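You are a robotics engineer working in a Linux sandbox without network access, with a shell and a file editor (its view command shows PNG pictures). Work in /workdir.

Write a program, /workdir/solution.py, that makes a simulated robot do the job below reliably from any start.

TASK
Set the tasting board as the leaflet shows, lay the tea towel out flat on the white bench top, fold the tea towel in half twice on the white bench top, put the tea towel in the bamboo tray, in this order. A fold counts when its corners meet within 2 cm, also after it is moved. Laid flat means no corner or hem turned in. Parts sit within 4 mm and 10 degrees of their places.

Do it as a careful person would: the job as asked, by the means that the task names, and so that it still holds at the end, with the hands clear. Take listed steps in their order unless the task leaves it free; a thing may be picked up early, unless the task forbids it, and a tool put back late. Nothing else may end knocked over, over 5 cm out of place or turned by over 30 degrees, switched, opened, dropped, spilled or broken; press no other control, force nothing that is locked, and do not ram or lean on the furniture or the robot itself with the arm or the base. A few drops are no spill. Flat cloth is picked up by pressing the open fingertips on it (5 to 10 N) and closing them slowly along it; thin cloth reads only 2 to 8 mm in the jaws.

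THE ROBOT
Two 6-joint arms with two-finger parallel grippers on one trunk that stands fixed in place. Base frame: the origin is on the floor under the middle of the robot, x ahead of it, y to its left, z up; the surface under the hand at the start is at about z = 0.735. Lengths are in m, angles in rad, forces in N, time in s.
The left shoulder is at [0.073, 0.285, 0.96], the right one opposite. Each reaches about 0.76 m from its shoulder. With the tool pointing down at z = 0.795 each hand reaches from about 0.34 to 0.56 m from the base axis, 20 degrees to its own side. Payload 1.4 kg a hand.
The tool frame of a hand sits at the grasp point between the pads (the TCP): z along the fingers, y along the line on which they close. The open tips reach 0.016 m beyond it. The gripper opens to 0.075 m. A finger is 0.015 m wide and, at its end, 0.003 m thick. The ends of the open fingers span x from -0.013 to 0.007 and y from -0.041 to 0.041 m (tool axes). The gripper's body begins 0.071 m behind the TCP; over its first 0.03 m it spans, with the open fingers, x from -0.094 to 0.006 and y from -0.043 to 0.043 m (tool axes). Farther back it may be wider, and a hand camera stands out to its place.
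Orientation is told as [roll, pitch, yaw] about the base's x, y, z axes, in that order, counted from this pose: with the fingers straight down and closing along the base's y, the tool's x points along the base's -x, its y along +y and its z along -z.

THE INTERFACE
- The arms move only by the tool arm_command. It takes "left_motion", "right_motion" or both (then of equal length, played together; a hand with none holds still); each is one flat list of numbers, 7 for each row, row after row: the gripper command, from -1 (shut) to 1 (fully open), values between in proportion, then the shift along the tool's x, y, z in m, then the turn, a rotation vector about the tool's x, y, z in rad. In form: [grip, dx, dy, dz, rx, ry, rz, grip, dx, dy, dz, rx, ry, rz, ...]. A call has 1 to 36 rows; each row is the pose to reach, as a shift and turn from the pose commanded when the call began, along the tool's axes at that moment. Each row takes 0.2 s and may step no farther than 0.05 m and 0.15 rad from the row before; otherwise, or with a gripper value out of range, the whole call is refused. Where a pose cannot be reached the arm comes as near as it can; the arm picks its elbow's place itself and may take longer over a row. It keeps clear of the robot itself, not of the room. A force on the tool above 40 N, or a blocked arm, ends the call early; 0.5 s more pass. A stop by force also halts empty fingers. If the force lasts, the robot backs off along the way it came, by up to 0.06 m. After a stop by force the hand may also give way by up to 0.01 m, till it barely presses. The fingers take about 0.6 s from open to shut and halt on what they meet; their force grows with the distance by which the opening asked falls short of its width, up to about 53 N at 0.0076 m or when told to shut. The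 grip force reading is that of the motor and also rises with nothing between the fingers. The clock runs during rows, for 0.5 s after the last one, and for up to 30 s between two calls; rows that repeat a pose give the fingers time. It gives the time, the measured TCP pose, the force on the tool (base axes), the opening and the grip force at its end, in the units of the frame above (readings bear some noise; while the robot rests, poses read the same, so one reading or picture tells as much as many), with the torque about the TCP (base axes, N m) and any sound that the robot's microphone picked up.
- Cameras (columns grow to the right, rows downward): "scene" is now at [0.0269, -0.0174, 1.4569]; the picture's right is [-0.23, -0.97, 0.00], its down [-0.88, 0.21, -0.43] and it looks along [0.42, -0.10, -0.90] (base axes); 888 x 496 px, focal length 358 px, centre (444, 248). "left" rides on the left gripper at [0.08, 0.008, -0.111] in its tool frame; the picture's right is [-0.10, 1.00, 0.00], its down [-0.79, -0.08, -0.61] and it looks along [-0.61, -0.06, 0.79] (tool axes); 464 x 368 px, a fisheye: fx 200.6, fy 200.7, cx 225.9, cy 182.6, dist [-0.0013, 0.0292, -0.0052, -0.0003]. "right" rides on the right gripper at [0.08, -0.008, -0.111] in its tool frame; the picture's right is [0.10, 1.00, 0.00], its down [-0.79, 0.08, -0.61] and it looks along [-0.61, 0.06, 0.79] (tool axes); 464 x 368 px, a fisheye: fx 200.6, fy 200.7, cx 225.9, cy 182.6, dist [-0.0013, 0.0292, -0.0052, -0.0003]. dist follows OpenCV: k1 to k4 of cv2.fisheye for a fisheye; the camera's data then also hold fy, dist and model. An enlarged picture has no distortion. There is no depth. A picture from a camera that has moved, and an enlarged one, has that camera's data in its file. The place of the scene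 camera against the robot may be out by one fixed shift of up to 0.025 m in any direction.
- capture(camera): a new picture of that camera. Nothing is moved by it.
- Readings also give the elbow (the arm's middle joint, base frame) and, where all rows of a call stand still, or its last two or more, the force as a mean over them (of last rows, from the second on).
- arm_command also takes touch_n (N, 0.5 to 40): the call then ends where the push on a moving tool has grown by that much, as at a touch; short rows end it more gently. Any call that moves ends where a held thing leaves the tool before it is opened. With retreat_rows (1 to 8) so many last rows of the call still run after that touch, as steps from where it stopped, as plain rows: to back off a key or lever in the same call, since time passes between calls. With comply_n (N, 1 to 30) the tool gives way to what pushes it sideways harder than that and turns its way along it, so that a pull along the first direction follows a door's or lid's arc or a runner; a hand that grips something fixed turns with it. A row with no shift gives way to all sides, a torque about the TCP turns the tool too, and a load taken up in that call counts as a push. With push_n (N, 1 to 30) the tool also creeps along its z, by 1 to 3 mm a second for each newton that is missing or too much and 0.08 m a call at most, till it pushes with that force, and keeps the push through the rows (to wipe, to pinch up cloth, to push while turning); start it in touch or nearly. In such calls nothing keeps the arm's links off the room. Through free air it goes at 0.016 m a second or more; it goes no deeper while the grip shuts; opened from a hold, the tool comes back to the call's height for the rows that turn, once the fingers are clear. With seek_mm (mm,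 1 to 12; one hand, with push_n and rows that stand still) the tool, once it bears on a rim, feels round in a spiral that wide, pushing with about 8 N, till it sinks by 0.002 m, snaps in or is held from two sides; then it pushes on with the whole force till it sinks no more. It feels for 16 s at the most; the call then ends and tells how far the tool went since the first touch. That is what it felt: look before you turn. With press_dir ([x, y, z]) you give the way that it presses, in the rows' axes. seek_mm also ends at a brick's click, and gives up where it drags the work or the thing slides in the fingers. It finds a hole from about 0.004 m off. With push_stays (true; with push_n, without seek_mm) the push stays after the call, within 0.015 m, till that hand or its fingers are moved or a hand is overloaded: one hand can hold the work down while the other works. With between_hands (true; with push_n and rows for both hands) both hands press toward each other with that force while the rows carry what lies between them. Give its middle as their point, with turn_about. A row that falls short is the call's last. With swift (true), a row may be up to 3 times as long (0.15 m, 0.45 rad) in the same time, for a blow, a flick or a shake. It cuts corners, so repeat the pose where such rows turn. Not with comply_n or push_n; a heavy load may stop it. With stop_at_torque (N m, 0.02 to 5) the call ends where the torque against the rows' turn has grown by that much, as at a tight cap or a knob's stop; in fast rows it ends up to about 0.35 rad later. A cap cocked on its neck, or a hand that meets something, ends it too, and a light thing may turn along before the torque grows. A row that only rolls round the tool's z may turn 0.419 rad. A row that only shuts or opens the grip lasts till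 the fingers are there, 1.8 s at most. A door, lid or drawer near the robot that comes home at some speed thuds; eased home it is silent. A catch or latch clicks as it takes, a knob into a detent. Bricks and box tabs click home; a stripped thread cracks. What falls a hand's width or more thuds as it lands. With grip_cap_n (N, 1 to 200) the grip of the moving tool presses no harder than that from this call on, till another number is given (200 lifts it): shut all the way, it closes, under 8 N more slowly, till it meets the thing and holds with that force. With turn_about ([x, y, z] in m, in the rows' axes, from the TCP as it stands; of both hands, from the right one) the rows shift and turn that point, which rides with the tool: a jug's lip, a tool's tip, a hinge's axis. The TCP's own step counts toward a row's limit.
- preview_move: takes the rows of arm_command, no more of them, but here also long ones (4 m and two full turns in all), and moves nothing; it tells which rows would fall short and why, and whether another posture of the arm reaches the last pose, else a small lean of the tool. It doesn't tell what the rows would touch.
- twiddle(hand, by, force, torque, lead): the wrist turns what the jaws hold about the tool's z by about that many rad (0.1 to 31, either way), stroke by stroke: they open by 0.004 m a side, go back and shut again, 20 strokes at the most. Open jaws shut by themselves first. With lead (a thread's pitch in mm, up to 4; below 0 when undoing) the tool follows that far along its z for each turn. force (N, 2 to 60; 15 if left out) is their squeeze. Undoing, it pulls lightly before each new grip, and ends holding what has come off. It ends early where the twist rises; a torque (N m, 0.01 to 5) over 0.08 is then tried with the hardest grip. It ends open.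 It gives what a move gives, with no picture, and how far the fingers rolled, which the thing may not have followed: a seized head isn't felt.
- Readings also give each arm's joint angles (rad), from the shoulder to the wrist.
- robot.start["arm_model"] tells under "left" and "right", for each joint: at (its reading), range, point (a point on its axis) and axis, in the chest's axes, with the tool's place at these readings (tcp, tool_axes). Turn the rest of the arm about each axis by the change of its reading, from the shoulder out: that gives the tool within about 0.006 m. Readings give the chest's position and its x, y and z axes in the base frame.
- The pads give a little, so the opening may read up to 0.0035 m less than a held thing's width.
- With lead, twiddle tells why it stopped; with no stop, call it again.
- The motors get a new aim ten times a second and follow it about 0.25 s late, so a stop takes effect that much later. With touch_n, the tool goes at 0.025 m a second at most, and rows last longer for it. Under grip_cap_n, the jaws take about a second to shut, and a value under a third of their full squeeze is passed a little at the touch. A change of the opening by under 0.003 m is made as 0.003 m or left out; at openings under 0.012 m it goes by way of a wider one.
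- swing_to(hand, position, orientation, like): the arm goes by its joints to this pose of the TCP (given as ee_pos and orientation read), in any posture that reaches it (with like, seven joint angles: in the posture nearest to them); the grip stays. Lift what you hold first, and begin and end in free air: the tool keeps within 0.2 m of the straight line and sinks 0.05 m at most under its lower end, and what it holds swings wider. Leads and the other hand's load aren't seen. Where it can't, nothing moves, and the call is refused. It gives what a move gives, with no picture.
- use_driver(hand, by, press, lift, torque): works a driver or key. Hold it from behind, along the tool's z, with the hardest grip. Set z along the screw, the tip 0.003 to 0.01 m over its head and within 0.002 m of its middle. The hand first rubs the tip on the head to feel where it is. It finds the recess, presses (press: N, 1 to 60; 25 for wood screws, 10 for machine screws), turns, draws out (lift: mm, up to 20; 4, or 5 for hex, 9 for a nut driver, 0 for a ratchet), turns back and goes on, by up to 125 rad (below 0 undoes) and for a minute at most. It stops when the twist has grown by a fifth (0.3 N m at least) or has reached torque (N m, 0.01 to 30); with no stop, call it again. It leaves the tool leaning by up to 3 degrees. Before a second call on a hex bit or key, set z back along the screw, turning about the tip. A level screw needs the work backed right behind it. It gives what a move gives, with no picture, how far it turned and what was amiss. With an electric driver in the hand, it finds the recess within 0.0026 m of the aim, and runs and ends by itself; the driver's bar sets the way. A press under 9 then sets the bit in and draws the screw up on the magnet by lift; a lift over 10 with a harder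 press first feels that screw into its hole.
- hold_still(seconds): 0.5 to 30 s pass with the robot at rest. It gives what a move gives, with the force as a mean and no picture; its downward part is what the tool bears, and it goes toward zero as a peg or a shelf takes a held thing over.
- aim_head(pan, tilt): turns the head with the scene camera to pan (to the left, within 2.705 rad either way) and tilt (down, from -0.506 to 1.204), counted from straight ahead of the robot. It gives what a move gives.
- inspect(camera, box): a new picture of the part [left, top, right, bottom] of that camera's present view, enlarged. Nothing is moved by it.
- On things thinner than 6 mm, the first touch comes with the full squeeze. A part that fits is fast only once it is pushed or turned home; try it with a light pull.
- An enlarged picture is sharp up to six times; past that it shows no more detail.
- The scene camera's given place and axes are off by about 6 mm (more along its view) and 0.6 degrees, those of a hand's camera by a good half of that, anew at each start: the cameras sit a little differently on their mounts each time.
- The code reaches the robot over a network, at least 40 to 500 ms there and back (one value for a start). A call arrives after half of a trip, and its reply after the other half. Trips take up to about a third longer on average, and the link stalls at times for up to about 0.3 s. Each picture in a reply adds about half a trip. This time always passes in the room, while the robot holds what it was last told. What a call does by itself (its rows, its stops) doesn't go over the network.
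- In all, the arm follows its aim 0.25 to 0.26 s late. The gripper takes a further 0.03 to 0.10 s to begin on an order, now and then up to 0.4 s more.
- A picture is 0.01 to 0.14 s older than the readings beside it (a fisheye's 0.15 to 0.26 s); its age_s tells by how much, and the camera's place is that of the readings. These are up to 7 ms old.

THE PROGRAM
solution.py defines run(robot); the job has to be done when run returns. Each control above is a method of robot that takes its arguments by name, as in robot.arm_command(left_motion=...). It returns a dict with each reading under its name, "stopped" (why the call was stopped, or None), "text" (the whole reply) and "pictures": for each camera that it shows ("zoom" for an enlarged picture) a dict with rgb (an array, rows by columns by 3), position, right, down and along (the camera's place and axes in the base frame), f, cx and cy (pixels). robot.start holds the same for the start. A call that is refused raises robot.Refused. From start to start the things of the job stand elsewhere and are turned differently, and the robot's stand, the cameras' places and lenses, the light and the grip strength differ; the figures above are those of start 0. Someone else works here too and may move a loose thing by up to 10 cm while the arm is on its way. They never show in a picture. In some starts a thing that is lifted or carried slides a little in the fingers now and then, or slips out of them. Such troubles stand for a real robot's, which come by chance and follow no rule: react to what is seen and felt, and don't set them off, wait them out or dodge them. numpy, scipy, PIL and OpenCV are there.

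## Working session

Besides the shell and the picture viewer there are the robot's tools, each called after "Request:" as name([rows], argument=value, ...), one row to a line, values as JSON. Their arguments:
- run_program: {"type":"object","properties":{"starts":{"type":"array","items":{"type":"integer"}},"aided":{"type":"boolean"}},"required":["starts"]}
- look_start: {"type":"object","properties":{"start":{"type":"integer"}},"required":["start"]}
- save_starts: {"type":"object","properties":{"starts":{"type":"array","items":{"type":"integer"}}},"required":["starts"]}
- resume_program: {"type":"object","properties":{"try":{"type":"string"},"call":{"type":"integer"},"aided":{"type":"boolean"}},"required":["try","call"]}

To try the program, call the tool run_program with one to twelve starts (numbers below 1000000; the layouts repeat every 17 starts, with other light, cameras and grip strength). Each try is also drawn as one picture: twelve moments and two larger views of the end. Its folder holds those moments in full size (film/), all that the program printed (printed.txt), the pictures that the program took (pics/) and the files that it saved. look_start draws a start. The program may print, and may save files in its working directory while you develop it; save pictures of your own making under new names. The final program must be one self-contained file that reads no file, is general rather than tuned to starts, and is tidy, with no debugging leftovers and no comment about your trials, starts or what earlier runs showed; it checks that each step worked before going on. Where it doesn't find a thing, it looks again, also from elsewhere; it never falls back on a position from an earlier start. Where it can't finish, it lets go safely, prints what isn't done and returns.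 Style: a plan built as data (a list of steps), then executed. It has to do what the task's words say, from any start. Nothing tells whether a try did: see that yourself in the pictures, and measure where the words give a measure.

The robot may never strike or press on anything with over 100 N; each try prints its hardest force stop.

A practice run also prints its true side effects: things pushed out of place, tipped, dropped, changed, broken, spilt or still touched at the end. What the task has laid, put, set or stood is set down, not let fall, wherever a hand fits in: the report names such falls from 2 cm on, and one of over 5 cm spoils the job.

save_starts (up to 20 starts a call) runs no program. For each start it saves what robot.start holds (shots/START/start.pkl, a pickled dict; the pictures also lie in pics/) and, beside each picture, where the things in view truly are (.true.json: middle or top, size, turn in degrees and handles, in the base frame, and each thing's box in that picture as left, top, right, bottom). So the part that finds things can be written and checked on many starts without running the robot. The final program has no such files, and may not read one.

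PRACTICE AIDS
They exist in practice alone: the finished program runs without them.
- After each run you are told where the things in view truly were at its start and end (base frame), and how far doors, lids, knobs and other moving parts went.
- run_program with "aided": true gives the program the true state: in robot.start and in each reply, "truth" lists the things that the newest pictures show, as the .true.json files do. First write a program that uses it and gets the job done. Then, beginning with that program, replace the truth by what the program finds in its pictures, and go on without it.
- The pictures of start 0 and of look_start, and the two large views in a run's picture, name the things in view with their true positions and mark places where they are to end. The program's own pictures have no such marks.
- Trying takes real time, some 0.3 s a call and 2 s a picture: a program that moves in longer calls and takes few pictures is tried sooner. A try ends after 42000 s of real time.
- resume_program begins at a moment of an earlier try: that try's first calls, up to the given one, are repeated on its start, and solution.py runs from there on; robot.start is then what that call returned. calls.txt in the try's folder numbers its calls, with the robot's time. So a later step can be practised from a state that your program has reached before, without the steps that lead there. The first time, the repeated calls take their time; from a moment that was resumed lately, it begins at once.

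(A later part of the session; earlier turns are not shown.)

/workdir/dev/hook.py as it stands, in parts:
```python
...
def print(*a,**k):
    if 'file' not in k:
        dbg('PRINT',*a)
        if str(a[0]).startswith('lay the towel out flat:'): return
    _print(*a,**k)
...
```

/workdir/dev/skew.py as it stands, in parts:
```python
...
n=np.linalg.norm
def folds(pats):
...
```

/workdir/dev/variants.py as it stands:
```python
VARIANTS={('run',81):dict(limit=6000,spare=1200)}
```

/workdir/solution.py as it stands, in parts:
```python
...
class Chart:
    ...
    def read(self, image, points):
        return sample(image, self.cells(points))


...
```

```bash
cd /workdir/dev; cat > skew3.py <<'E'
from skew import *
R=[]
for name,q in folds(sys.argv[1:]):
    C=q['pressed']['C']; T={h:np.array(q['pressed']['tools'][h][0]) for h in('left','right')}
    hem=min(T,key=lambda h:n(T[h][:2]-C.mean(0)[:2])); cr='left' if hem=='right' else 'right'
    def frame(m):
        u=np.array(m['tools'][hem][0])-np.array(m['tools'][cr][0]); u[2]=0; u/=n(u); v=np.array([u[1],-u[0],0]); return np.array([u,v*np.sign(v[0]),[0,0,1]])
    F=frame(q['pressed']); o=np.argsort(C@F[1]); near,far=o[:2],o[2:]
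    L=q['look']['C']@frame(q['laid']).T*1e3
    far=far[np.argsort(-L[far,1])]
    oi=far[1]; near=near if (near[0]-oi)%2==1 else near[::-1]
    order=[*near,*far]; s=''
    for tag in('gathered','shut','lifted'): s+=' | '+tag[0]+''.join('%4.0f'%x for x in np.abs((q[tag]['C']-C)[order]@F[1]*1e3))
    z=q['hung']['C'][order,2]*1e3; s+=' | hung'+''.join('%4.0f'%x for x in z-z[1])
    Rm=np.array(q['pressed']['tools'][hem][1]); zz=F@Rm[:,2]
    mv=lambda a,b:F@(np.array(q[b]['tools'][hem][0])-np.array(q[a]['tools'][hem][0]))*1e3
    R.append((L[far[0],1]-L[far[1],1],f"{name[:3]} {name[-3:]} {q['gathered']['n']:5d} {hem[0]} w {q['gathered']['w'][hem]*1e3:.0f} {q['shut']['w'][hem]*1e3:.1f}"+s+' | z %5.2f %5.2f | g %s s %s'%(zz[0],zz[1],np.round(mv('pressed','gathered')).astype(int),np.round(mv('gathered','shut'),1))))
for d,s in sorted(R): print('%3.0f'%d,s)
E
python3 skew3.py 066 072 081
```

```text
  0 081 284  1783 l w 16 4.6 | g  30  31  32  34 | s  34  35  34  36 | l  35  37  33  35 | hung   3   0   2   4 | z -0.72  0.03 | g [-2 -1 -1] s [-2.8  0.8  2.4]
  0 072 264  2874 r w 16 4.5 | g  28  29  31  32 | s  31  32  30  30 | l  32  33  30  30 | hung  -2   0   4   0 | z -0.71 -0.02 | g [ 0 -1  0] s [-1.   0.6  2.2]
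  1 072 264  1959 r w 17 4.2 | g  30  31  33  34 | s  31  31  30  32 | l  31  30  32  35 | hung   2   0   5   7 | z -0.71 -0.03 | g [ 0 -1  0] s [-1.   0.4  2.6]
  1 081 275  1055 l w 18 3.8 | g  40  39  25  24 | s  46  48  26  25 | l  47  50  26  25 | hung -10   0  -2  -3 | z -0.71  0.03 | g [-4  3  0] s [-3.6  0.9  2. ]
  1 081 283  1408 r w 17 3.8 | g  25  26  35  36 | s  26  27  33  34 | l  24  24  38  40 | hung   4   0  31  36 | z -0.71  0.01 | g [-1 -1  0] s [-2.9  1.   3.3]
  1 072 266  1734 r w 17 4.8 | g  36  34  18  22 | s  37  35  17  21 | l  36  33  20  23 | hung   7   0  -2   4 | z -0.71  0.00 | g [0 2 0] s [-0.9  0.5  3. ]
  2 066 256   759 l w 11 4.3 | g  30  27  33  35 | s  36  33  33  35 | l  33  29  35  37 | hung  11   0   4   4 | z -0.71  0.01 | g [ 0 -2  0] s [-0.8  1.6  3.6]
  3 081 286  1514 l w 18 4.0 | g  32  32  31  27 | s  45  47  35  30 | l  43  44  38  34 | hung  21   0   5   8 | z -0.71 -0.01 | g [-2  1  0] s [-2.9  0.7  1.5]
  3 072 262  1189 l w 16 4.6 | g  27  30  33  34 | s  29  32  36  37 | l  30  32  36  37 | hung   4   0  -1   3 | z -0.71 -0.01 | g [-1 -1 -1] s [-1.7  1.2  2.6]
  3 072 265   897 r w 16 3.9 | g  32  31  33  34 | s  37  36  36  39 | l  35  34  37  40 | hung  16   0  15  20 | z -0.65 -0.00 | g [-3  0 -1] s [-3.8  2.8  2.2]
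  3 081 278  1999 l w 17 4.3 | g  28  28  31  32 | s  37  35  28  30 | l  38  36  30  32 | hung   1   0  -1   4 | z -0.72  0.01 | g [-2 -1  0] s [-1.5  1.2  2.8]
  3 072 270  2534 l w 17 3.8 | g  30  31  32  32 | s  32  33  30  30 | l  31  32  32  32 | hung   7   0   1   5 | z -0.71  0.01 | g [-1  0  0] s [-4.1  1.   1.7]
  4 081 277  1759 r w 17 5.0 | g  31  30  33  34 | s  33  33  36  37 | l  32  32  35  36 | hung   0   0  -1   4 | z -0.72 -0.03 | g [ 0 -1  0] s [-1.4  1.4  3.4]
  4 081 277   801 l w 17 3.6 | g  32  30  32  32 | s  34  32  36  36 | l  33  32  35  36 | hung   1   0   2   6 | z -0.71 -0.01 | g [-1  0  0] s [-1.2  0.3  2. ]
  4 081 281  1768 r w 18 4.1 | g  26  21  33  32 | s  34  27  38  38 | l  33  28  40  42 | hung   7   0 -10  -3 | z -0.65  0.02 | g [-3 -4  0] s [-1.9  1.1  3.1]
  5 072 271  1433 r w 17 5.0 | g  32  32  32  34 | s  34  35  33  36 | l  32  33  34  37 | hung   8   0   2   8 | z -0.71  0.01 | g [-1  0  0] s [-2.3  0.3  1.8]
  7 081 285   775 r w 16 3.9 | g  29  28  29  32 | s  31  31  33  37 | l  34  33  34  38 | hung   5   0   2  13 | z -0.71 -0.01 | g [-1 -2  0] s [-3.5  0.5  2.7]
  8 072 267  2113 l w 17 4.6 | g  30  30  30  32 | s  34  34  28  32 | l  35  35  30  34 | hung   5   0   1  10 | z -0.71  0.01 | g [-1  0  0] s [-2.9 -0.4  2.6]
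  8 072 262   699 l w 16 3.8 | g  28  29  23  26 | s  33  35  28  36 | l  32  33  31  39 | hung   3   0  12  16 | z -0.71  0.01 | g [-1 -1  0] s [-2.9  0.9  2.6]
 11 066 250   497 l w 11 3.8 | g  31  30  31  32 | s  33  32  33  36 | l  37  36  35  44 | hung   0   0  -1  12 | z -0.65 -0.00 | g [-1  0  0] s [-3.7  1.9  2.7]
 14 072 270  1098 r w 17 3.5 | g  26  26  26  29 | s  31  31  32  36 | l  37  37  31  35 | hung   1   0 -13   2 | z -0.47  0.00 | g [-1  0  0] s [-1.7  0.5  2.2]
 14 072 264  1214 l w 16 3.9 | g  35  34  27  29 | s  39  35  31  34 | l  38  35  34  38 | hung   3   0   5  20 | z -0.71 -0.00 | g [-2  1 -1] s [-2.2  1.1  2.1]
 16 081 281   975 l w 17 4.6 | g  29  32  28  31 | s  32  37  35  38 | l  29  35  40  45 | hung -32   0  -7   2 | z -0.71 -0.01 | g [-2  0  0] s [-2.6  2.3  1.9]
 16 081 285  1752 r w 17 5.3 | g  22  22  34  36 | s  27  26  39  50 | l  24  24  43  53 | hung   0   0   7  24 | z -0.66  0.01 | g [-3 -4 -1] s [-4.  -3.2  3.2]
 16 081 274  1021 l w 18 3.9 | g  27  27  26  29 | s  34  34  21  24 | l  34  34  20  25 | hung   1   0 -14   0 | z -0.71 -0.01 | g [-2  1  0] s [-2.1  1.4  2.3]
 17 072 267  1128 l w 18 4.4 | g  29  29  33  32 | s  38  38  26  27 | l  37  37  20  25 | hung   3   0 -13   2 | z -0.72  0.00 | g [-1  0  0] s [-2.2  0.6  2.6]
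 17 081 276  1064 l w 16 4.1 | g  31  30  31  32 | s  40  38  32  48 | l  37  35  35  51 | hung   6   0   1  27 | z -0.72  0.00 | g [-2  0 -1] s [-2.6 -0.1  2.1]
 17 072 272  2942 l w 16 3.8 | g  28  28  33  34 | s  36  30  34  35 | l  36  28  32  34 | hung  26   0  16  22 | z -0.71  0.01 | g [-1 -1  0] s [-1.5  2.7  3.6]
 17 072 266  2807 l w 17 4.2 | g  26  26  33  34 | s  33  32  34  48 | l  32  31  34  49 | hung   4   0   3  18 | z -0.72  0.00 | g [-2 -2  0] s [-2.7  0.5  1.9]
 18 081 282  1348 r w 16 4.8 | g  31  30  29  29 | s  38  37  36  39 | l  40  40  38  41 | hung   5   0   8  28 | z -0.71  0.02 | g [-2  0  0] s [-3.1  0.1  1.4]
 19 072 269   868 r w 17 3.9 | g  32  32  32  34 | s  38  37  35  56 | l  36  36  39  61 | hung   4   0   3  20 | z -0.71  0.01 | g [-3  0 -1] s [-2.2  1.3  2.2]
 19 072 273  2496 l w 18 3.7 | g  34  33  27  28 | s  41  41  31  38 | l  39  39  34  39 | hung  10   0   3  18 | z -0.71 -0.01 | g [-1  2  0] s [-1.9  2.5  3.5]
 20 081 277  1304 l w 17 4.0 | g  29  27  37  38 | s  32  30  39  57 | l  32  29  42  59 | hung   2   0  -2  15 | z -0.71 -0.01 | g [-2 -3  0] s [-1.9  0.2  1.7]
 21 072 266  1055 r w 17 4.2 | g  34  33  34  38 | s  44  42  42  53 | l  46  44  44  59 | hung  36   0  -6  14 | z -0.71 -0.01 | g [0 1 0] s [-2.4  0.9  3. ]
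 21 066 252   489 r w 12 4.2 | g  28  26  32  33 | s  33  29  36  40 | l  31  26  40  44 | hung  20   0  17  39 | z -0.71  0.00 | g [-4  1 -1] s [-1.4  1.3  1.7]
 23 081 284  1186 l w 17 4.2 | g  28  29  32  32 | s  36  34  42  42 | l  37  35  44  44 | hung   6   0   2  26 | z -0.71 -0.02 | g [-1  0  0] s [-2.7  1.   2.8]
 23 081 283   773 l w 18 4.2 | g  26  25  31  38 | s  26  25  37  39 | l  23  22  38  40 | hung -16   0   1  23 | z -0.71  0.01 | g [-3 -2  0] s [-1.8  0.8  1.6]
 25 081 282   671 l w 17 3.6 | g  25  22  37  40 | s  30  25  41  57 | l  30  25  41  57 | hung  -4   0 -16   7 | z -0.71 -0.02 | g [-1 -4  0] s [-2.3  0.7  2.6]
 26 072 270   635 r w 17 4.2 | g  30  30  28  29 | s  36  35  33  48 | l  34  33  35  49 | hung   3   0   0  18 | z -0.65  0.02 | g [0 1 0] s [-1.4  0.9  2.5]
 28 081 274  1693 l w 17 3.9 | g  29  29  31  32 | s  34  33  39  40 | l  33  32  41  45 | hung   1   0   0  28 | z -0.71 -0.00 | g [-2  0  0] s [-2.2  1.6  2.3]
 32 081 286   860 r w 18 4.2 | g  34  34  30  30 | s  35  35  35  40 | l  35  34  37  46 | hung  10   0   2  39 | z -0.71  0.01 | g [-1  2  0] s [-2.6  1.1  1.9]
 36 081 276  2249 r w 17 4.1 | g  28  26  33  34 | s  35  32  43  45 | l  32  30  45  46 | hung   5   0  -1  34 | z -0.71  0.00 | g [-4 -1  0] s [-2.   1.5  1.3]
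```

```bash
cd /workdir; python3 - <<'E'
s=open('runs/076_start270/solution.py').read(); print(s[s.rfind("exec(open('/workdir/dev/x2.py')"):])
E
for r in 067 068 069 070; do echo $r; head -c 400 runs/${r}_start250/printed.txt; done; stat -c '%y %n' runs/073_start270/solution.py runs/073_start270/printed.txt runs/067_start250/solution.py runs/067_start250/printed.txt; sed -n 641p runs/072_start270/calls.txt; for x in 066_start252 066_start250 081_start282 081_start283; do grep -m1 -B1 "TRUE gathered" runs/$x/dbg.txt | cut -c1-40; done; grep -l "grip_cap_n=[0-9]\b\|grip_cap_n=[0-9][0-9]\b" dev/*.py | head
```

```text
exec(open('/workdir/dev/x2.py').read().split('class TimeUp')[0])
def load_calls(name):
    f=open(f'/workdir/data/{name}/calls.pks','rb'); C={}
    while True:
        try: c=_pickle.load(f); C[c['n']]=c
        except Exception: return C
def replay(rig,K,n):
    before=K[n]['aim']; k=dict(K[n]['k']); rows={}
    for h in SIDES:
        if h+'_motion' in k:
            R=np.reshape(k.pop(h+'_motion'),(-1,7)); rows[h]=[(Pose(*before[h])@Pose(r[1:4],rot(r[4:])),(r[0]+1)/2*FULL_OPENING) for r in R]
    try: rig.play(rig.spaced(rows,k.get('swift',False)),**k)
    except Stopped as s: print('stop',n,str(s)[:60])
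def main(robot):
    job=Job(robot); rig=job.rig; name=V.get('src','072')+'_start%d'%START; K=load_calls(name); M=_pickle.load(open(f'/workdir/runs/{name}/marks.pkl','rb'))
    i=min((i for i,m in enumerate(M) if m['tag']=='gathered'),key=lambda i:abs(K[max(k for k in K if k<=M[i-1]['n'])]['st']['clock']-rig.state['clock']))
    P=M[i-1]; last=K[min(k for k in K if k>P['n'])]; h=max(SIDES,key=lambda h:P['w'][h]); job.tuned=set(SIDES)
    for k in SIDES: rig.aim[k]=Pose(*last['aim'][k]); rig.opening[k]=0.073 if k==h else 0.043
    T={k:tips_of(Pose(*P['tools'][k])) for k in SIDES}; v=unit((T[h]-T[OTHER[h]])[:2]); u=across(v)*np.sign(across(v)[0])
    o=np.argsort(P['C'][:,:2]@u); o=list(o[:2][np.argsort(-P['C'][o[:2],2])])+list(o[2:][np.argsort(P['C'][o[2:],2])])
    f=lambda v:','.join('%d'%round(x) for x in v); out=[]; z0={k:rig.pose(k).p for k in SIDES}
    def note(tag,pic=False):
        if pic:
            w=job.hand_view(h); rig.zoom(h,w,tips_of(rig.pose(h))+0.012*UP+0.035*np.concatenate([np.eye(3),-np.eye(3)]))
        C=np.array(_towel()['own_corners']); out.append('%s %s w%.1f,%.1f z%.1f'%(tag,f((C[o,:2]-P['C'][o,:2])@u*1e3*[1,1,-1,-1]),rig.width(h)*1e3,rig.width(OTHER[h])*1e3,(rig.pose(h).p-z0[h])[2]*1e3))
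    if 'off' in V or 'open' in V or 'ins' in V:
        goal=rig.pose(h).shifted(at(V.get('off',0)*1e-3*u-V.get('ins',0)*1e-3*v,0)); push_on(rig,{h:[rig.pose(h).shifted(0.012*UP)]}); rig.grip([h],V.get('open',73)*1e-3)
        for _ in range(2): rig.settle(h,goal.shifted(0.01*UP))
        rig.settle(h,goal,sink=True,press=10.0); out.append('moved %.1f'%((rig.pose(h).p-z0[h])[:2]@u*1e3))
    if 'do' in V: exec(V['do'],{**globals(),**locals()})
    else:
        sweep(rig,{k:np.zeros(2) for k in SIDES},V['g']*1e-3,12); note('gath')
        push_on(rig,{k:[rig.pose(k).shifted((k==h)*V.get('lift',0)*1e-3*UP)] for k in SIDES}); note('eased',True)
        rig.grip(SIDES,0.0,rows=V.get('rows',1)); rig.grip(SIDES,0.0,rows=2,grip_cap_n=200); note('shut',True)
    for n in K:
        if M[i+1]['n']<n<=M[i+5]['n']:
            if n==M[i+4]['n']+1: rig.call('hold_still',seconds=1.0)
            replay(rig,K,n)
    E=np.array(_towel()['own_corners'])[o]; L=M[i+5]; v2=unit((L['tools'][h][0]-L['tools'][OTHER[h]][0])[:2]); u2=across(v2)*np.sign(across(v2)[0]); e=(E-E.mean(0))*1e3
    print({k:x for k,x in VARIANTS[('run',RUN)].items() if k!='do'},' | '.join(out),'| t',f(e[:,:2]@(u2-v2)/1.414),'r',f(e[:,:2]@(u2+v2)/1.414),'z',f(E[:,2]*1e3-735),'=> %d'%(norm(E[:,None]-E).max()*1e3))

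067
fold the towel in half again: the towel had to be moved within reach
fold the towel in half again: the towel had to be moved within reach
fold the towel in half again: the towel had to be moved within reach
fold_ag FAILED 0.5 [4 5] n42 t50
real 49 clock 553.9 calls 42
068
fold_ag  0.26 [ 7  9 11] n85 t307
check_t  0.26 [ 8  9 10] n169 t542
real 541 clock 767.7 calls 169
069
fold_ag  0.26 [6 6 8] n78 t173
real 173 clock 629.4 calls 78
070
fold_ag  0.26 [ 9 12 13] n71 t181
real 181 clock 622.1 calls 71
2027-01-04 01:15:51.021396877 +0000 runs/073_start270/solution.py
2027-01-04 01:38:35.462395958 +0000 runs/073_start270/printed.txt
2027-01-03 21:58:37.689049897 +0000 runs/067_start250/solution.py
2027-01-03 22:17:45.447767532 +0000 runs/067_start250/printed.txt
641 833.7 s inspect
 484  820.4 STOP stopped in row 12 (righ
 489  825.4 TRUE gathered [0, 0] 0.44 0.
 492  576.5 TRUE pressed 0.49 0.746 [[27
 497  588.9 TRUE gathered [0, 0] 0.42 0.
 666 1106.1 TRUE pressed 0.51 0.748 [[23
 671 1120.5 TRUE gathered [0, 0] 0.43 0.
 768 1031.7 TRUE pressed 0.5 0.746 [[297
 773 1040.4 TRUE gathered [0, 0] 0.43 0.
```

```bash
cd /workdir; ls; ls dev; ls runs | tail -15; wc -l src/*.py solution.py; cmp solution.py final_v20.py 2>/dev/null || find . -name 'final_v20.py'
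```

```text
__pycache__
data
dev
final_v19.py
final_v20.py
mont.py
pics
runs
shots
solution.py
src
src_v10
src_v11
src_v12
src_v13
src_v14
src_v15
src_v16
src_v17
src_v18
src_v19
src_v2
src_v3
src_v4
src_v5
src_v6
src_v7
src_v8
src_v9
start0
__pycache__
big.py
brief.sh
brief2.sh
build.py
cams.py
chain.py
chain2.py
chain3.py
collect1.py
corn.py
cv.py
d7.pkl
e1.py
e2.py
e3.py
e4.py
e5.py
e6.py
e7.py
ed.py
f1.py
f2.py
fitk.py
folded.pkl
folded72.pkl
full.py
hook.py
hv.py
k0.py
k1.py
k10.py
k2.py
k3.py
k4.py
k5.py
k6.py
k7.py
k8.pkl
k8.py
k9.py
kc.py
keep.py
keep_037_start208.pkl
keep_037_start217.pkl
keep_037_start220.pkl
knock.py
knock2.py
knock3.py
layouts.py
lib.py
looks.py
m10.py
m11.py
m12.py
m13.py
m14.py
m15.py
m16.py
m9.py
mock.py
mock4.py
mock6.py
mockbot.py
nips.py
ov.py
pick.py
pin.pkl
pin.py
pulls.pkl
q1.py
q2.py
q3.py
q4.py
r2.py
raw.py
rej.py
rej2.py
rej3.py
rig0.py
roll.pkl
rr.py
seq.py
show.py
skew.py
skew2.py
skew3.py
sv.py
t1.py
t10.py
t11.py
t12.py
t13.py
t14.py
t15.py
t16.py
t17.py
t18.py
t19.py
t2.py
t20.py
t21.py
t22.py
t23.py
t24.py
t25.py
t26.py
t27.py
t28.py
t29.py
t3.py
t30.py
t31.py
t32.py
t33.py
t34.py
t35.py
t4.py
t40.py
t41.py
t42.py
t43.py
t44.py
t45.py
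t46.py
t47.py
t48.py
t49.py
t5.py
t50.py
t51.py
t58.py
t59.py
t6.py
t60.pkl
t60.py
t61.py
t62.py
t63.py
t64.py
t65.py
t66.py
t67.py
t68.py
t69.py
t7.py
t70.py
t71.py
t72.py
t73.py
t74.py
t75.py
t8.py
t9.py
tb.py
tips.pkl
tips2.pkl
tops.py
tv.py
u1.py
u1_062.pkl
u1_064.pkl
u2.py
u3.py
u4.py
u5.py
u6.py
u7.py
u8.py
v1.py
v2.py
v3.py
v4.py
v5.py
variants.py
variants4.py
variants6.py
w1.py
w2.py
w3.py
w4.py
w5.py
x1.py
x2.py
x3.py
x4.py
x5.py
x6.py
x7.py
x8.py
x9.py
y1.py
y2.py
y3.py
y4.py
y5.py
y6.py
y7.py
y8.py
z1.py
z10.py
z2.py
z3.py
z4.py
z5.py
z6.py
z7.py
z8.py
z9.py
zv.py
081_start286
082_start237
083_start298
083_start299
083_start300
083_start301
083_start302
083_start303
083_start304
083_start305
083_start306
083_start307
083_start308
083_start309
084_start306
   118 src/a_base.py
   306 src/b_arm.py
   268 src/c_view.py
   106 src/d_space.py
   118 src/d_things.py
   182 src/e_find.py
   267 src/f_world.py
   349 src/g_tea.py
   205 src/h_cloth.py
   403 src/i_hands.py
   402 src/j_towel.py
   284 src/k_folds.py
    92 src/z_plan.py
  3060 solution.py
  6160 total
```

```bash
cd /workdir; cat src/k_folds.py
```

```text
# ---------------------------------------------------------------- folding the towel and putting it away

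TILT = 0.8  # how far the fingers point back as they lay a crease down
CORNERS_MEET = 0.019  # how far apart the corners of a fold may seem to lie
CREASE_BULGE = 0.0035  # how much each fold adds to the towel's outline
HANG_CLEAR = 0.035  # how far the hems hang over the bench
EASED = (0.0025, 0.0)  # for each try, how far a finger is eased off the bench as it slides under the towel

# How a fold is made: the layers that it starts from; for both ends of its crease, the pinch's opening and its good bite;
# how far inside the outline the pinches may be, the best first; the opening at which the fingers stop pressing, their
# force, and how high the fingertips end.
Fold = namedtuple("Fold", "layers openings bites insets gathered force end")
FIRST_FOLD = Fold(1, (0.043, 0.043), ((0.35, 3.6), (0.35, 3.6)), (0.009,), 0.0, 7.0, 0.005)
SECOND_FOLD = Fold(2, (0.043, 0.073), ((0.35, 3.1), (1.9, 3.1)), (0.018, 0.014, 0.01), 0.018, 10.0, 0.007)

# Where the held towel is to be: the place of the fingertips' middle, its turn since it was taken, and the fingers' tilt.
Stage = namedtuple("Stage", "point turn tilt")


def middle_of(pinches):
    return np.mean([each.nip.spot for each in pinches.values()], 0)


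def held_poses(job, room, pinches, stage):
    """By hand, the strain and the pose at a stage."""
    spin, middle, widest = rot(UP * stage.turn), middle_of(pinches), max(each.nip.opening for each in pinches.values())
    points = {hand: stage.point + spin @ at(each.nip.spot - middle, 0)
              + (widest - each.nip.opening) / 2 * rot(1.7 * stage.tilt) @ UP
              for hand, each in pinches.items()}
    return {hand: holding_at(job, room, hand, points[hand], rot(stage.tilt) @ spin @ each.tool.R)
            for hand, each in pinches.items()}


def move_held(job, pinches, stages, pace=0.02, turn=0.11):
    room = Room(job.blocks(tray_open=True))
    poses = [held_poses(job, room, pinches, stage) for stage in stages]
    haul(job, {hand: [each[hand][1] for each in poses] for hand in pinches}, pace=pace, turn=turn)


def laying_stages(fold, goal, way, turn):
    """The stages that trail the doubled towel down, going this way, till the fingertips are at the goal."""
    length, tilt = (TOWEL_SIDE - max(fold.openings)) / 2, TILT * np.cross(UP, way)
    steps = ((0.2, length + HANG_CLEAR, 0.0), (0.1, length + HANG_CLEAR - 0.07, 0.3), (0.062, 0.05, 0.75),
             (0.03, fold.end + 0.012, 1.0), (0.015, fold.end + 0.002, 1.0), (0.0, fold.end, 1.0))
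    return [Stage(at(goal - back * way[:2], BENCH_Z + rise), turn, share * tilt) for back, rise, share in steps]


def choose_lay(job, fold, pinches, width, way, turn, goals):
    """The stages for the goal, among these with their costs, that has most room for the towel and suits the arms best."""
    solid, room, best = Room(job.blocks()), Room(job.blocks(tray_open=True)), (np.inf, None)

    def crowding(goal):
        corners = np.array([goal + ahead * way[:2] + side * width / 2 * across(way)
                            for ahead, side in ((0.025, -1), (0.025, 1), (-0.2, 1), (-0.2, -1))])
        border = lifted(border_of(corners), BENCH_Z)
        overhang = beyond_edge(job.bench, BENCH_HALF, border).max()
        return 30 * (max(0.035 - solid.distance(border).min(), 0) + max(0.03 + overhang, 0))

    for cost, goal in sorted(((cost + crowding(goal), goal) for cost, goal in goals), key=lambda option: option[0]):
        if cost >= best[0]:
            break
        stages = laying_stages(fold, goal, way, turn)
        checks = ((stages[0], 0.3), (stages[-1], 1.0), (stages[-1]._replace(point=stages[-1].point + 0.04 * way), 0.5))
        for stage, weight in checks:
            strains, poses = zip(*held_poses(job, room, pinches, stage).values())
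            cost += weight * sum(strains) + 40 * max(0.015 - job.rig.gap(dict(zip(pinches, poses)), HOLDING_BALLS), 0)
        best = min(best, (cost, stages), key=lambda option: option[0])
    dbg("lay plan", best[0], best[1][-1].point, way, turn)
    return best[1]


def fold_by_crease(job, cloth, fold, pinches, stages, way):
    """Lifts the towel by the line of its crease, so that the halves hang together, and trails them down."""
    first, level = stages[0], np.zeros(3)
    start, top = at(middle_of(pinches), BENCH_Z), at(middle_of(pinches), first.point[2])
    pinch(job, cloth, pinches, fold.force, 0.002, fold.layers)
    move_held(job, pinches, [Stage(start + share * (top - start), 0.0, level) for share in (0.3, 0.65, 1.0)])
    dbg("TRUE", "hung", [job.hand_view(hand) and 0 for hand in pinches])
    move_held(job, pinches, [Stage(top + share * (first.point - top), share * first.turn, level)
                             for share in (0.33, 0.66, 1.0)])
    job.rig.call("hold_still", seconds=1.0)
    dbg("TRUE", "ready")
    move_held(job, pinches, stages[1:], [SWEEP, 0.035, 0.02, 0.012, 0.012], 0.25)
    dbg("TRUE", "laid", [job.rig.pose(h).R[:, 2].round(2).tolist() for h in pinches])
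    slip_out(job, pinches, [0.045 * way + 0.006 * UP], 0.024)
    job.folds = [heading(bearing(earlier) + first.turn) for earlier in job.folds] + [way[:2]]


def crease_nips(fold, ends):
    """By hand, the nips on the line between two points of the outline."""
    line = unit(ends[1] - ends[0])
    hands = ("right", "left") if line[1] > 0 else ("left", "right")
    return {hand: [Nip(end + side * inset * line, across(line), opening, 60 * (fold.insets[0] - inset),
                       gathered=fold.gathered, bite=bite) for inset in fold.insets]
            for hand, end, side, opening, bite in zip(hands, ends, (1, -1), fold.openings, fold.bites)}


def fold_across(job, cloth, fold, ends):
    """Folds the towel along the line through two points, and lays it down with the crease toward the robot."""
    middle, line = ends.mean(0), unit(ends[1] - ends[0])
    ends = [cloth.edge_toward(middle, side * line) for side in (-1, 1)]
    pinches, way = checked_pinches(job, crease_nips(fold, ends)), -job.place.R[:, 0]
    if not pinches:
        return False
    dbg("crease pinches", *[(h, p.nip.spot.round(3).tolist(), p.tool.R[:, 2].round(2).tolist(), round(tool_yaw(p.tool), 2), round(p.ease, 2)) for h, p in pinches.items()])
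    goals = [(3 * norm(np.subtract(offset, [-0.02, 0])), job.place([*offset, 0])[:2])
             for offset in itertools.product(np.arange(-0.06, 0.03, 0.015), np.arange(-0.04, 0.07, 0.02))]
    turn = wrap(2 * (bearing(way) - bearing(across(line)))) / 2
    stages = choose_lay(job, fold, pinches, TOWEL_SIDE / fold.layers, way, turn, goals)
    fold_by_crease(job, cloth, fold, pinches, stages, way)
    return True


def fold_once(job):
    cloth = look_at_towel(job)
    square = cloth.square(job.place.yaw)
    if flaws_among(cloth.gaps(square), 0.012):
        raise Undone("the towel doesn't lie flat")
    ends = middles_of(square)[[0, 2]]
    if not fold_across(job, cloth, FIRST_FOLD, ends):
        slide_towel(job, cloth, 1, wrap(job.place.yaw + np.pi / 2 - bearing(ends[1] - ends[0])), job.place.p[:2])
        raise Trouble("the towel had to be moved within reach")


def look_at_folded(job):
    """Checks that the towel lies as the folds should have left it.

    Gives the towel, its outline's corners, the number of the side that is the last crease, and the way out across that."""
    cloth = look_at_towel(job, 2 * len(job.folds))
    quad = cloth.quad()
    crease = np.argmax(-np.array([across(side) for side in unit(np.roll(quad, -1, 0) - quad)]) @ job.folds[-1])
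    job.folds[-1] = -across(unit(quad[crease - 3] - quad[crease]))
    sides = np.roll(sides_of(quad), -crease)
    wanted = TOWEL_SIDE * np.array([1.0, 0.5, 1.0, 0.5] if len(job.folds) == 1 else [0.5] * 4)
    dbg("FOLDED", len(job.folds), sides, sides_of(cloth.box()), cloth.misses(np.roll(quad, -crease, 0)), cloth.area / TOWEL_SIDE ** 2)
    overhang = (np.sort(sides_of(cloth.box())) - np.sort(wanted)).max() - CREASE_BULGE * len(job.folds)
    if np.abs(sides - wanted).max() > 2 * CORNERS_MEET or overhang > CORNERS_MEET:
        raise Undone("the corners of the folded towel don't meet")
    return cloth, quad, crease, job.folds[-1]


def press_crease(job):
    """Presses the fingertips on the first crease, which the fold leaves standing up."""
    cloth, quad, crease, out = look_at_folded(job)
    for share in (0.21, 0.79):
        spot = quad[crease] + share * (quad[crease - 3] - quad[crease]) - 0.005 * out
        pinches = easiest_pinch(job, [Nip(spot, across(out), FULL_OPENING)])
        if pinches:
            press_on(job, cloth, pinches, 9.0, 0.01, 2)
            job.rig.call("hold_still", seconds=1.0)
            lift_off(job, pinches)


def iron_corners(job):
    """Irons the folded towel's loose corners, of which the topmost tend to curl up."""
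    cloth, quad, _, _ = look_at_folded(job)
    gaps = cloth.gaps(quad)
    for number in np.argsort(quad @ sum(job.folds))[:3 - len(job.folds)]:
        gap = gaps[number]
        iron(job, cloth, gap._replace(point=gap.point - 0.003 * len(job.folds) * gap.way, cut=0.0), 2 * len(job.folds))


def slide_folded(job, facing, goal):
    """Slides the folded towel till its middle is near a goal and its last crease faces this heading."""
    for tries in range(4):
        cloth, _, _, out = look_at_folded(job)
        turn = wrap(facing - bearing(out))
        if abs(turn) < 0.1 + 0.1 * tries and norm(goal - cloth.middle) < 0.015 + 0.015 * tries:
            return
        slide_towel(job, cloth, 2 * len(job.folds), turn, goal)


def turn_lengthwise(job, awkward=(np.inf, np.inf)):
    """Slides the doubled towel to where both hands can take its middle; its more curled end is to come on top."""
    def ease(angle, *offset):
        middle, line = job.place([*offset, 0])[:2], heading(job.place.yaw + np.pi / 2 + angle)
        ends = middle + np.outer([-1, 1], job.curled_end * (TOWEL_SIDE / 4 - 0.003) * line)
        cost = 2 * norm(offset) + 0.3 * abs(angle) + (norm(middle - awkward) < 0.025)
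        return max(ease_of(plan_pinches(job, crease_nips(SECOND_FOLD, ends))), -0.3) - cost

    spots = list(itertools.product((-0.3, 0.0, 0.3), (-0.025, 0.0, 0.025), np.arange(-3, 3) * 0.015))
    eases = np.reshape([ease(*spot) for spot in spots], (3, 3, -1))
    angle, *offset = spots[np.argmax(eases + 2 * ndimage.uniform_filter(eases, (1, 3, 3)))]
    dbg("lengthwise", offset, angle, job.curled_end)
    slide_folded(job, job.place.yaw + angle - job.curled_end * np.pi / 2, job.place([*offset, 0])[:2])


def fold_again(job):
    cloth, quad, crease, out = look_at_folded(job)
    ends = middles_of(quad)[[crease, crease - 2]]
    if abs(out @ job.place.R[:2, 0]) > 0.55 or not fold_across(job, cloth, SECOND_FOLD, ends):
        turn_lengthwise(job, cloth.middle)
        raise Trouble("the towel had to be moved within reach")


def corners_apart(job, cloth, quad):
    dbg("APART", cloth.tips_apart(quad[np.argmin(quad @ sum(job.folds))]), sides_of(cloth.box()))
    return cloth.tips_apart(quad[np.argmin(quad @ sum(job.folds))])


def check_corners(job):
    """Checks, while there is time to fold anew, that the corners meet with something to spare for the way into the tray."""
    cloth, quad, _, _ = look_at_folded(job)
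    if corners_apart(job, cloth, quad) > 0.85 * CORNERS_MEET and job.has_time():
        raise Undone("the corners of the folded towel don't meet well")


def into_tray(job):
    """The way along one of the tray's sides that leads from the towel's place into it."""
    ways = heading(job.tray.yaw + np.arange(4) * np.pi / 2)
    return ways[np.argmax(ways @ (job.tray.p - job.place.p)[:2])]


def turn_to_tray(job):
    """Slides the folded towel in front of the tray, with its last crease toward it."""
    way = into_tray(job)
    slide_folded(job, bearing(way), job.tray.p[:2] - (TRAY_HALF[0] + 0.12 + TOWEL_SIDE / 4) * way)


def scoop(job, cloth, pinches, out):
    """Slides the lower finger of a tilted hand in under the folded towel's crease, and shuts the other one on it."""
    rig, opening = job.rig, 0.03
    (hand, each), = pinches.items()
    start = Stage(at(each.nip.spot + 0.045 * out[:2], BENCH_Z + 0.001), 0.0, TILT * np.cross(UP, out))
    shut = held_poses(job, Room(job.blocks(tray_open=True)), pinches, start)[hand][1]
    wide = shut.shifted(upper_side(shut) * opening / 2)
    job.come_to({hand: wide.shifted(0.04 * UP)}, opening)
    for height in (0.02, 0.008):
        sight_cloth(job, hand, cloth, each.nip.spot, [0.007, 0.007, 0.003])
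        rig.settle(hand, wide.shifted(height * UP))
    rig.settle(hand, wide.shifted(-0.004 * UP), sink=True, press=4.0)
    dbg("TRUE", "down", (rig.pose(hand).p - wide.p) * 1e3, rig.state[hand + "_contact_force"])
    rig.offset[hand] = rig.offset[hand] + (wide.p[2] - rig.pose(hand).p[2]) * UP
    for forward in (0.0, 0.02, 0.045):
        push_on(rig, {hand: [wide.shifted(EASED[job.misses[hand]] * UP - forward * out)]}, pace=0.006)
        dbg("TRUE", "round", (rig.pose(hand).p - wide.p) * 1e3, rig.state[hand + "_contact_force"])
    dbg("view", job.hand_view(hand) and 0)
    now = rig.pose(hand)
    push_on(rig, {hand: [now.shifted(-upper_side(now) * opening / 2)]}, opening=0.0, pace=0.003)
    rig.grip([hand], 0.0, rows=2, grip_cap_n=200)
    dbg("TRUE", "shut")
    job.misses[hand] = (job.misses[hand] + 1) * (rig.width(hand) < 0.35 * LAYER)
    if job.misses[hand]:
        raise Trouble("the fingers didn't get round the folded towel")


def put_in_tray(job):
    """Takes the folded towel by its last crease and draws it low over the rim into the tray.

    Where a finger doesn't get under the crease, the other one pins the towel while it gathers the crease up."""
    cloth, quad, crease, out = look_at_folded(job)
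    way, out, edge = at(into_tray(job), 0), at(out, 0), middles_of(quad)[crease]
    if job.misses["left"] < len(EASED):
        nip, depth = Nip(edge - 0.028 * out[:2], out[:2], 0.03), 0.005
    else:
        nip, depth = Nip(edge - 0.004 * out[:2], out[:2], 0.036, slide=0.018, dip=0.1), 0.016
    pinches = plan_pinches(job, {"left": [nip]}) if way @ out > 0.8 else None
    if not pinches:
        turn_to_tray(job)
        raise Trouble("the towel had to be moved within reach")
    if nip.slide:
        pinch(job, cloth, pinches, 7.0, 0.003, 4)
    else:
        scoop(job, cloth, pinches, out)
    now, turn, tilt = tips_of(job.rig.pose("left")), wrap(bearing(way) - bearing(out)), TILT * np.cross(UP, way)
    aside = (now[:2] - cloth.box().mean(0)) @ across(out)
    goal = at(job.tray.p[:2] + (TOWEL_SIDE / 4 - depth) * way[:2] + aside * across(way), TRAY_FLOOR_Z + 0.007)
    rim = at(goal - 0.185 * way, BENCH_Z + 0.048)
    move_held(job, pinches, [Stage(now + (rim - now) * [0.4, 0.4, 0.7], turn / 2, rot(-UP * turn / 2) @ tilt),
                             Stage(rim, turn, tilt), Stage(rim + 0.11 * way, turn, tilt),
                             Stage(goal - 0.02 * way + 0.018 * UP, turn, 0.8 * tilt), Stage(goal, turn, 0.6 * tilt)], 0.012)
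    dbg("TRUE", "laid")
    slip_out(job, pinches, [0.012 * way + 0.012 * UP, 0.025 * way + 0.04 * UP], 0.03)


def check_tray(job):
    """Checks that the towel lies within the rim, and that no layer stands out from the others at the loose corner."""
    cloth, quad, _, out = look_at_folded(job)
    dbg("TRAY", job.tray.inverse()(lifted(cloth.box(), 0))[:, :2].round(3).tolist())
    if beyond_edge(job.tray, TRAY_HALF, lifted(cloth.line, BENCH_Z)).max() > -0.005:
        slide_towel(job, cloth, 8, wrap(4 * (job.tray.yaw - bearing(out))) / 4, job.tray.p[:2])
        raise Trouble("the towel had to be moved off the tray's rim")
    if corners_apart(job, cloth, quad) > CORNERS_MEET:
        raise Undone("the corners of the towel in the tray don't meet")
```

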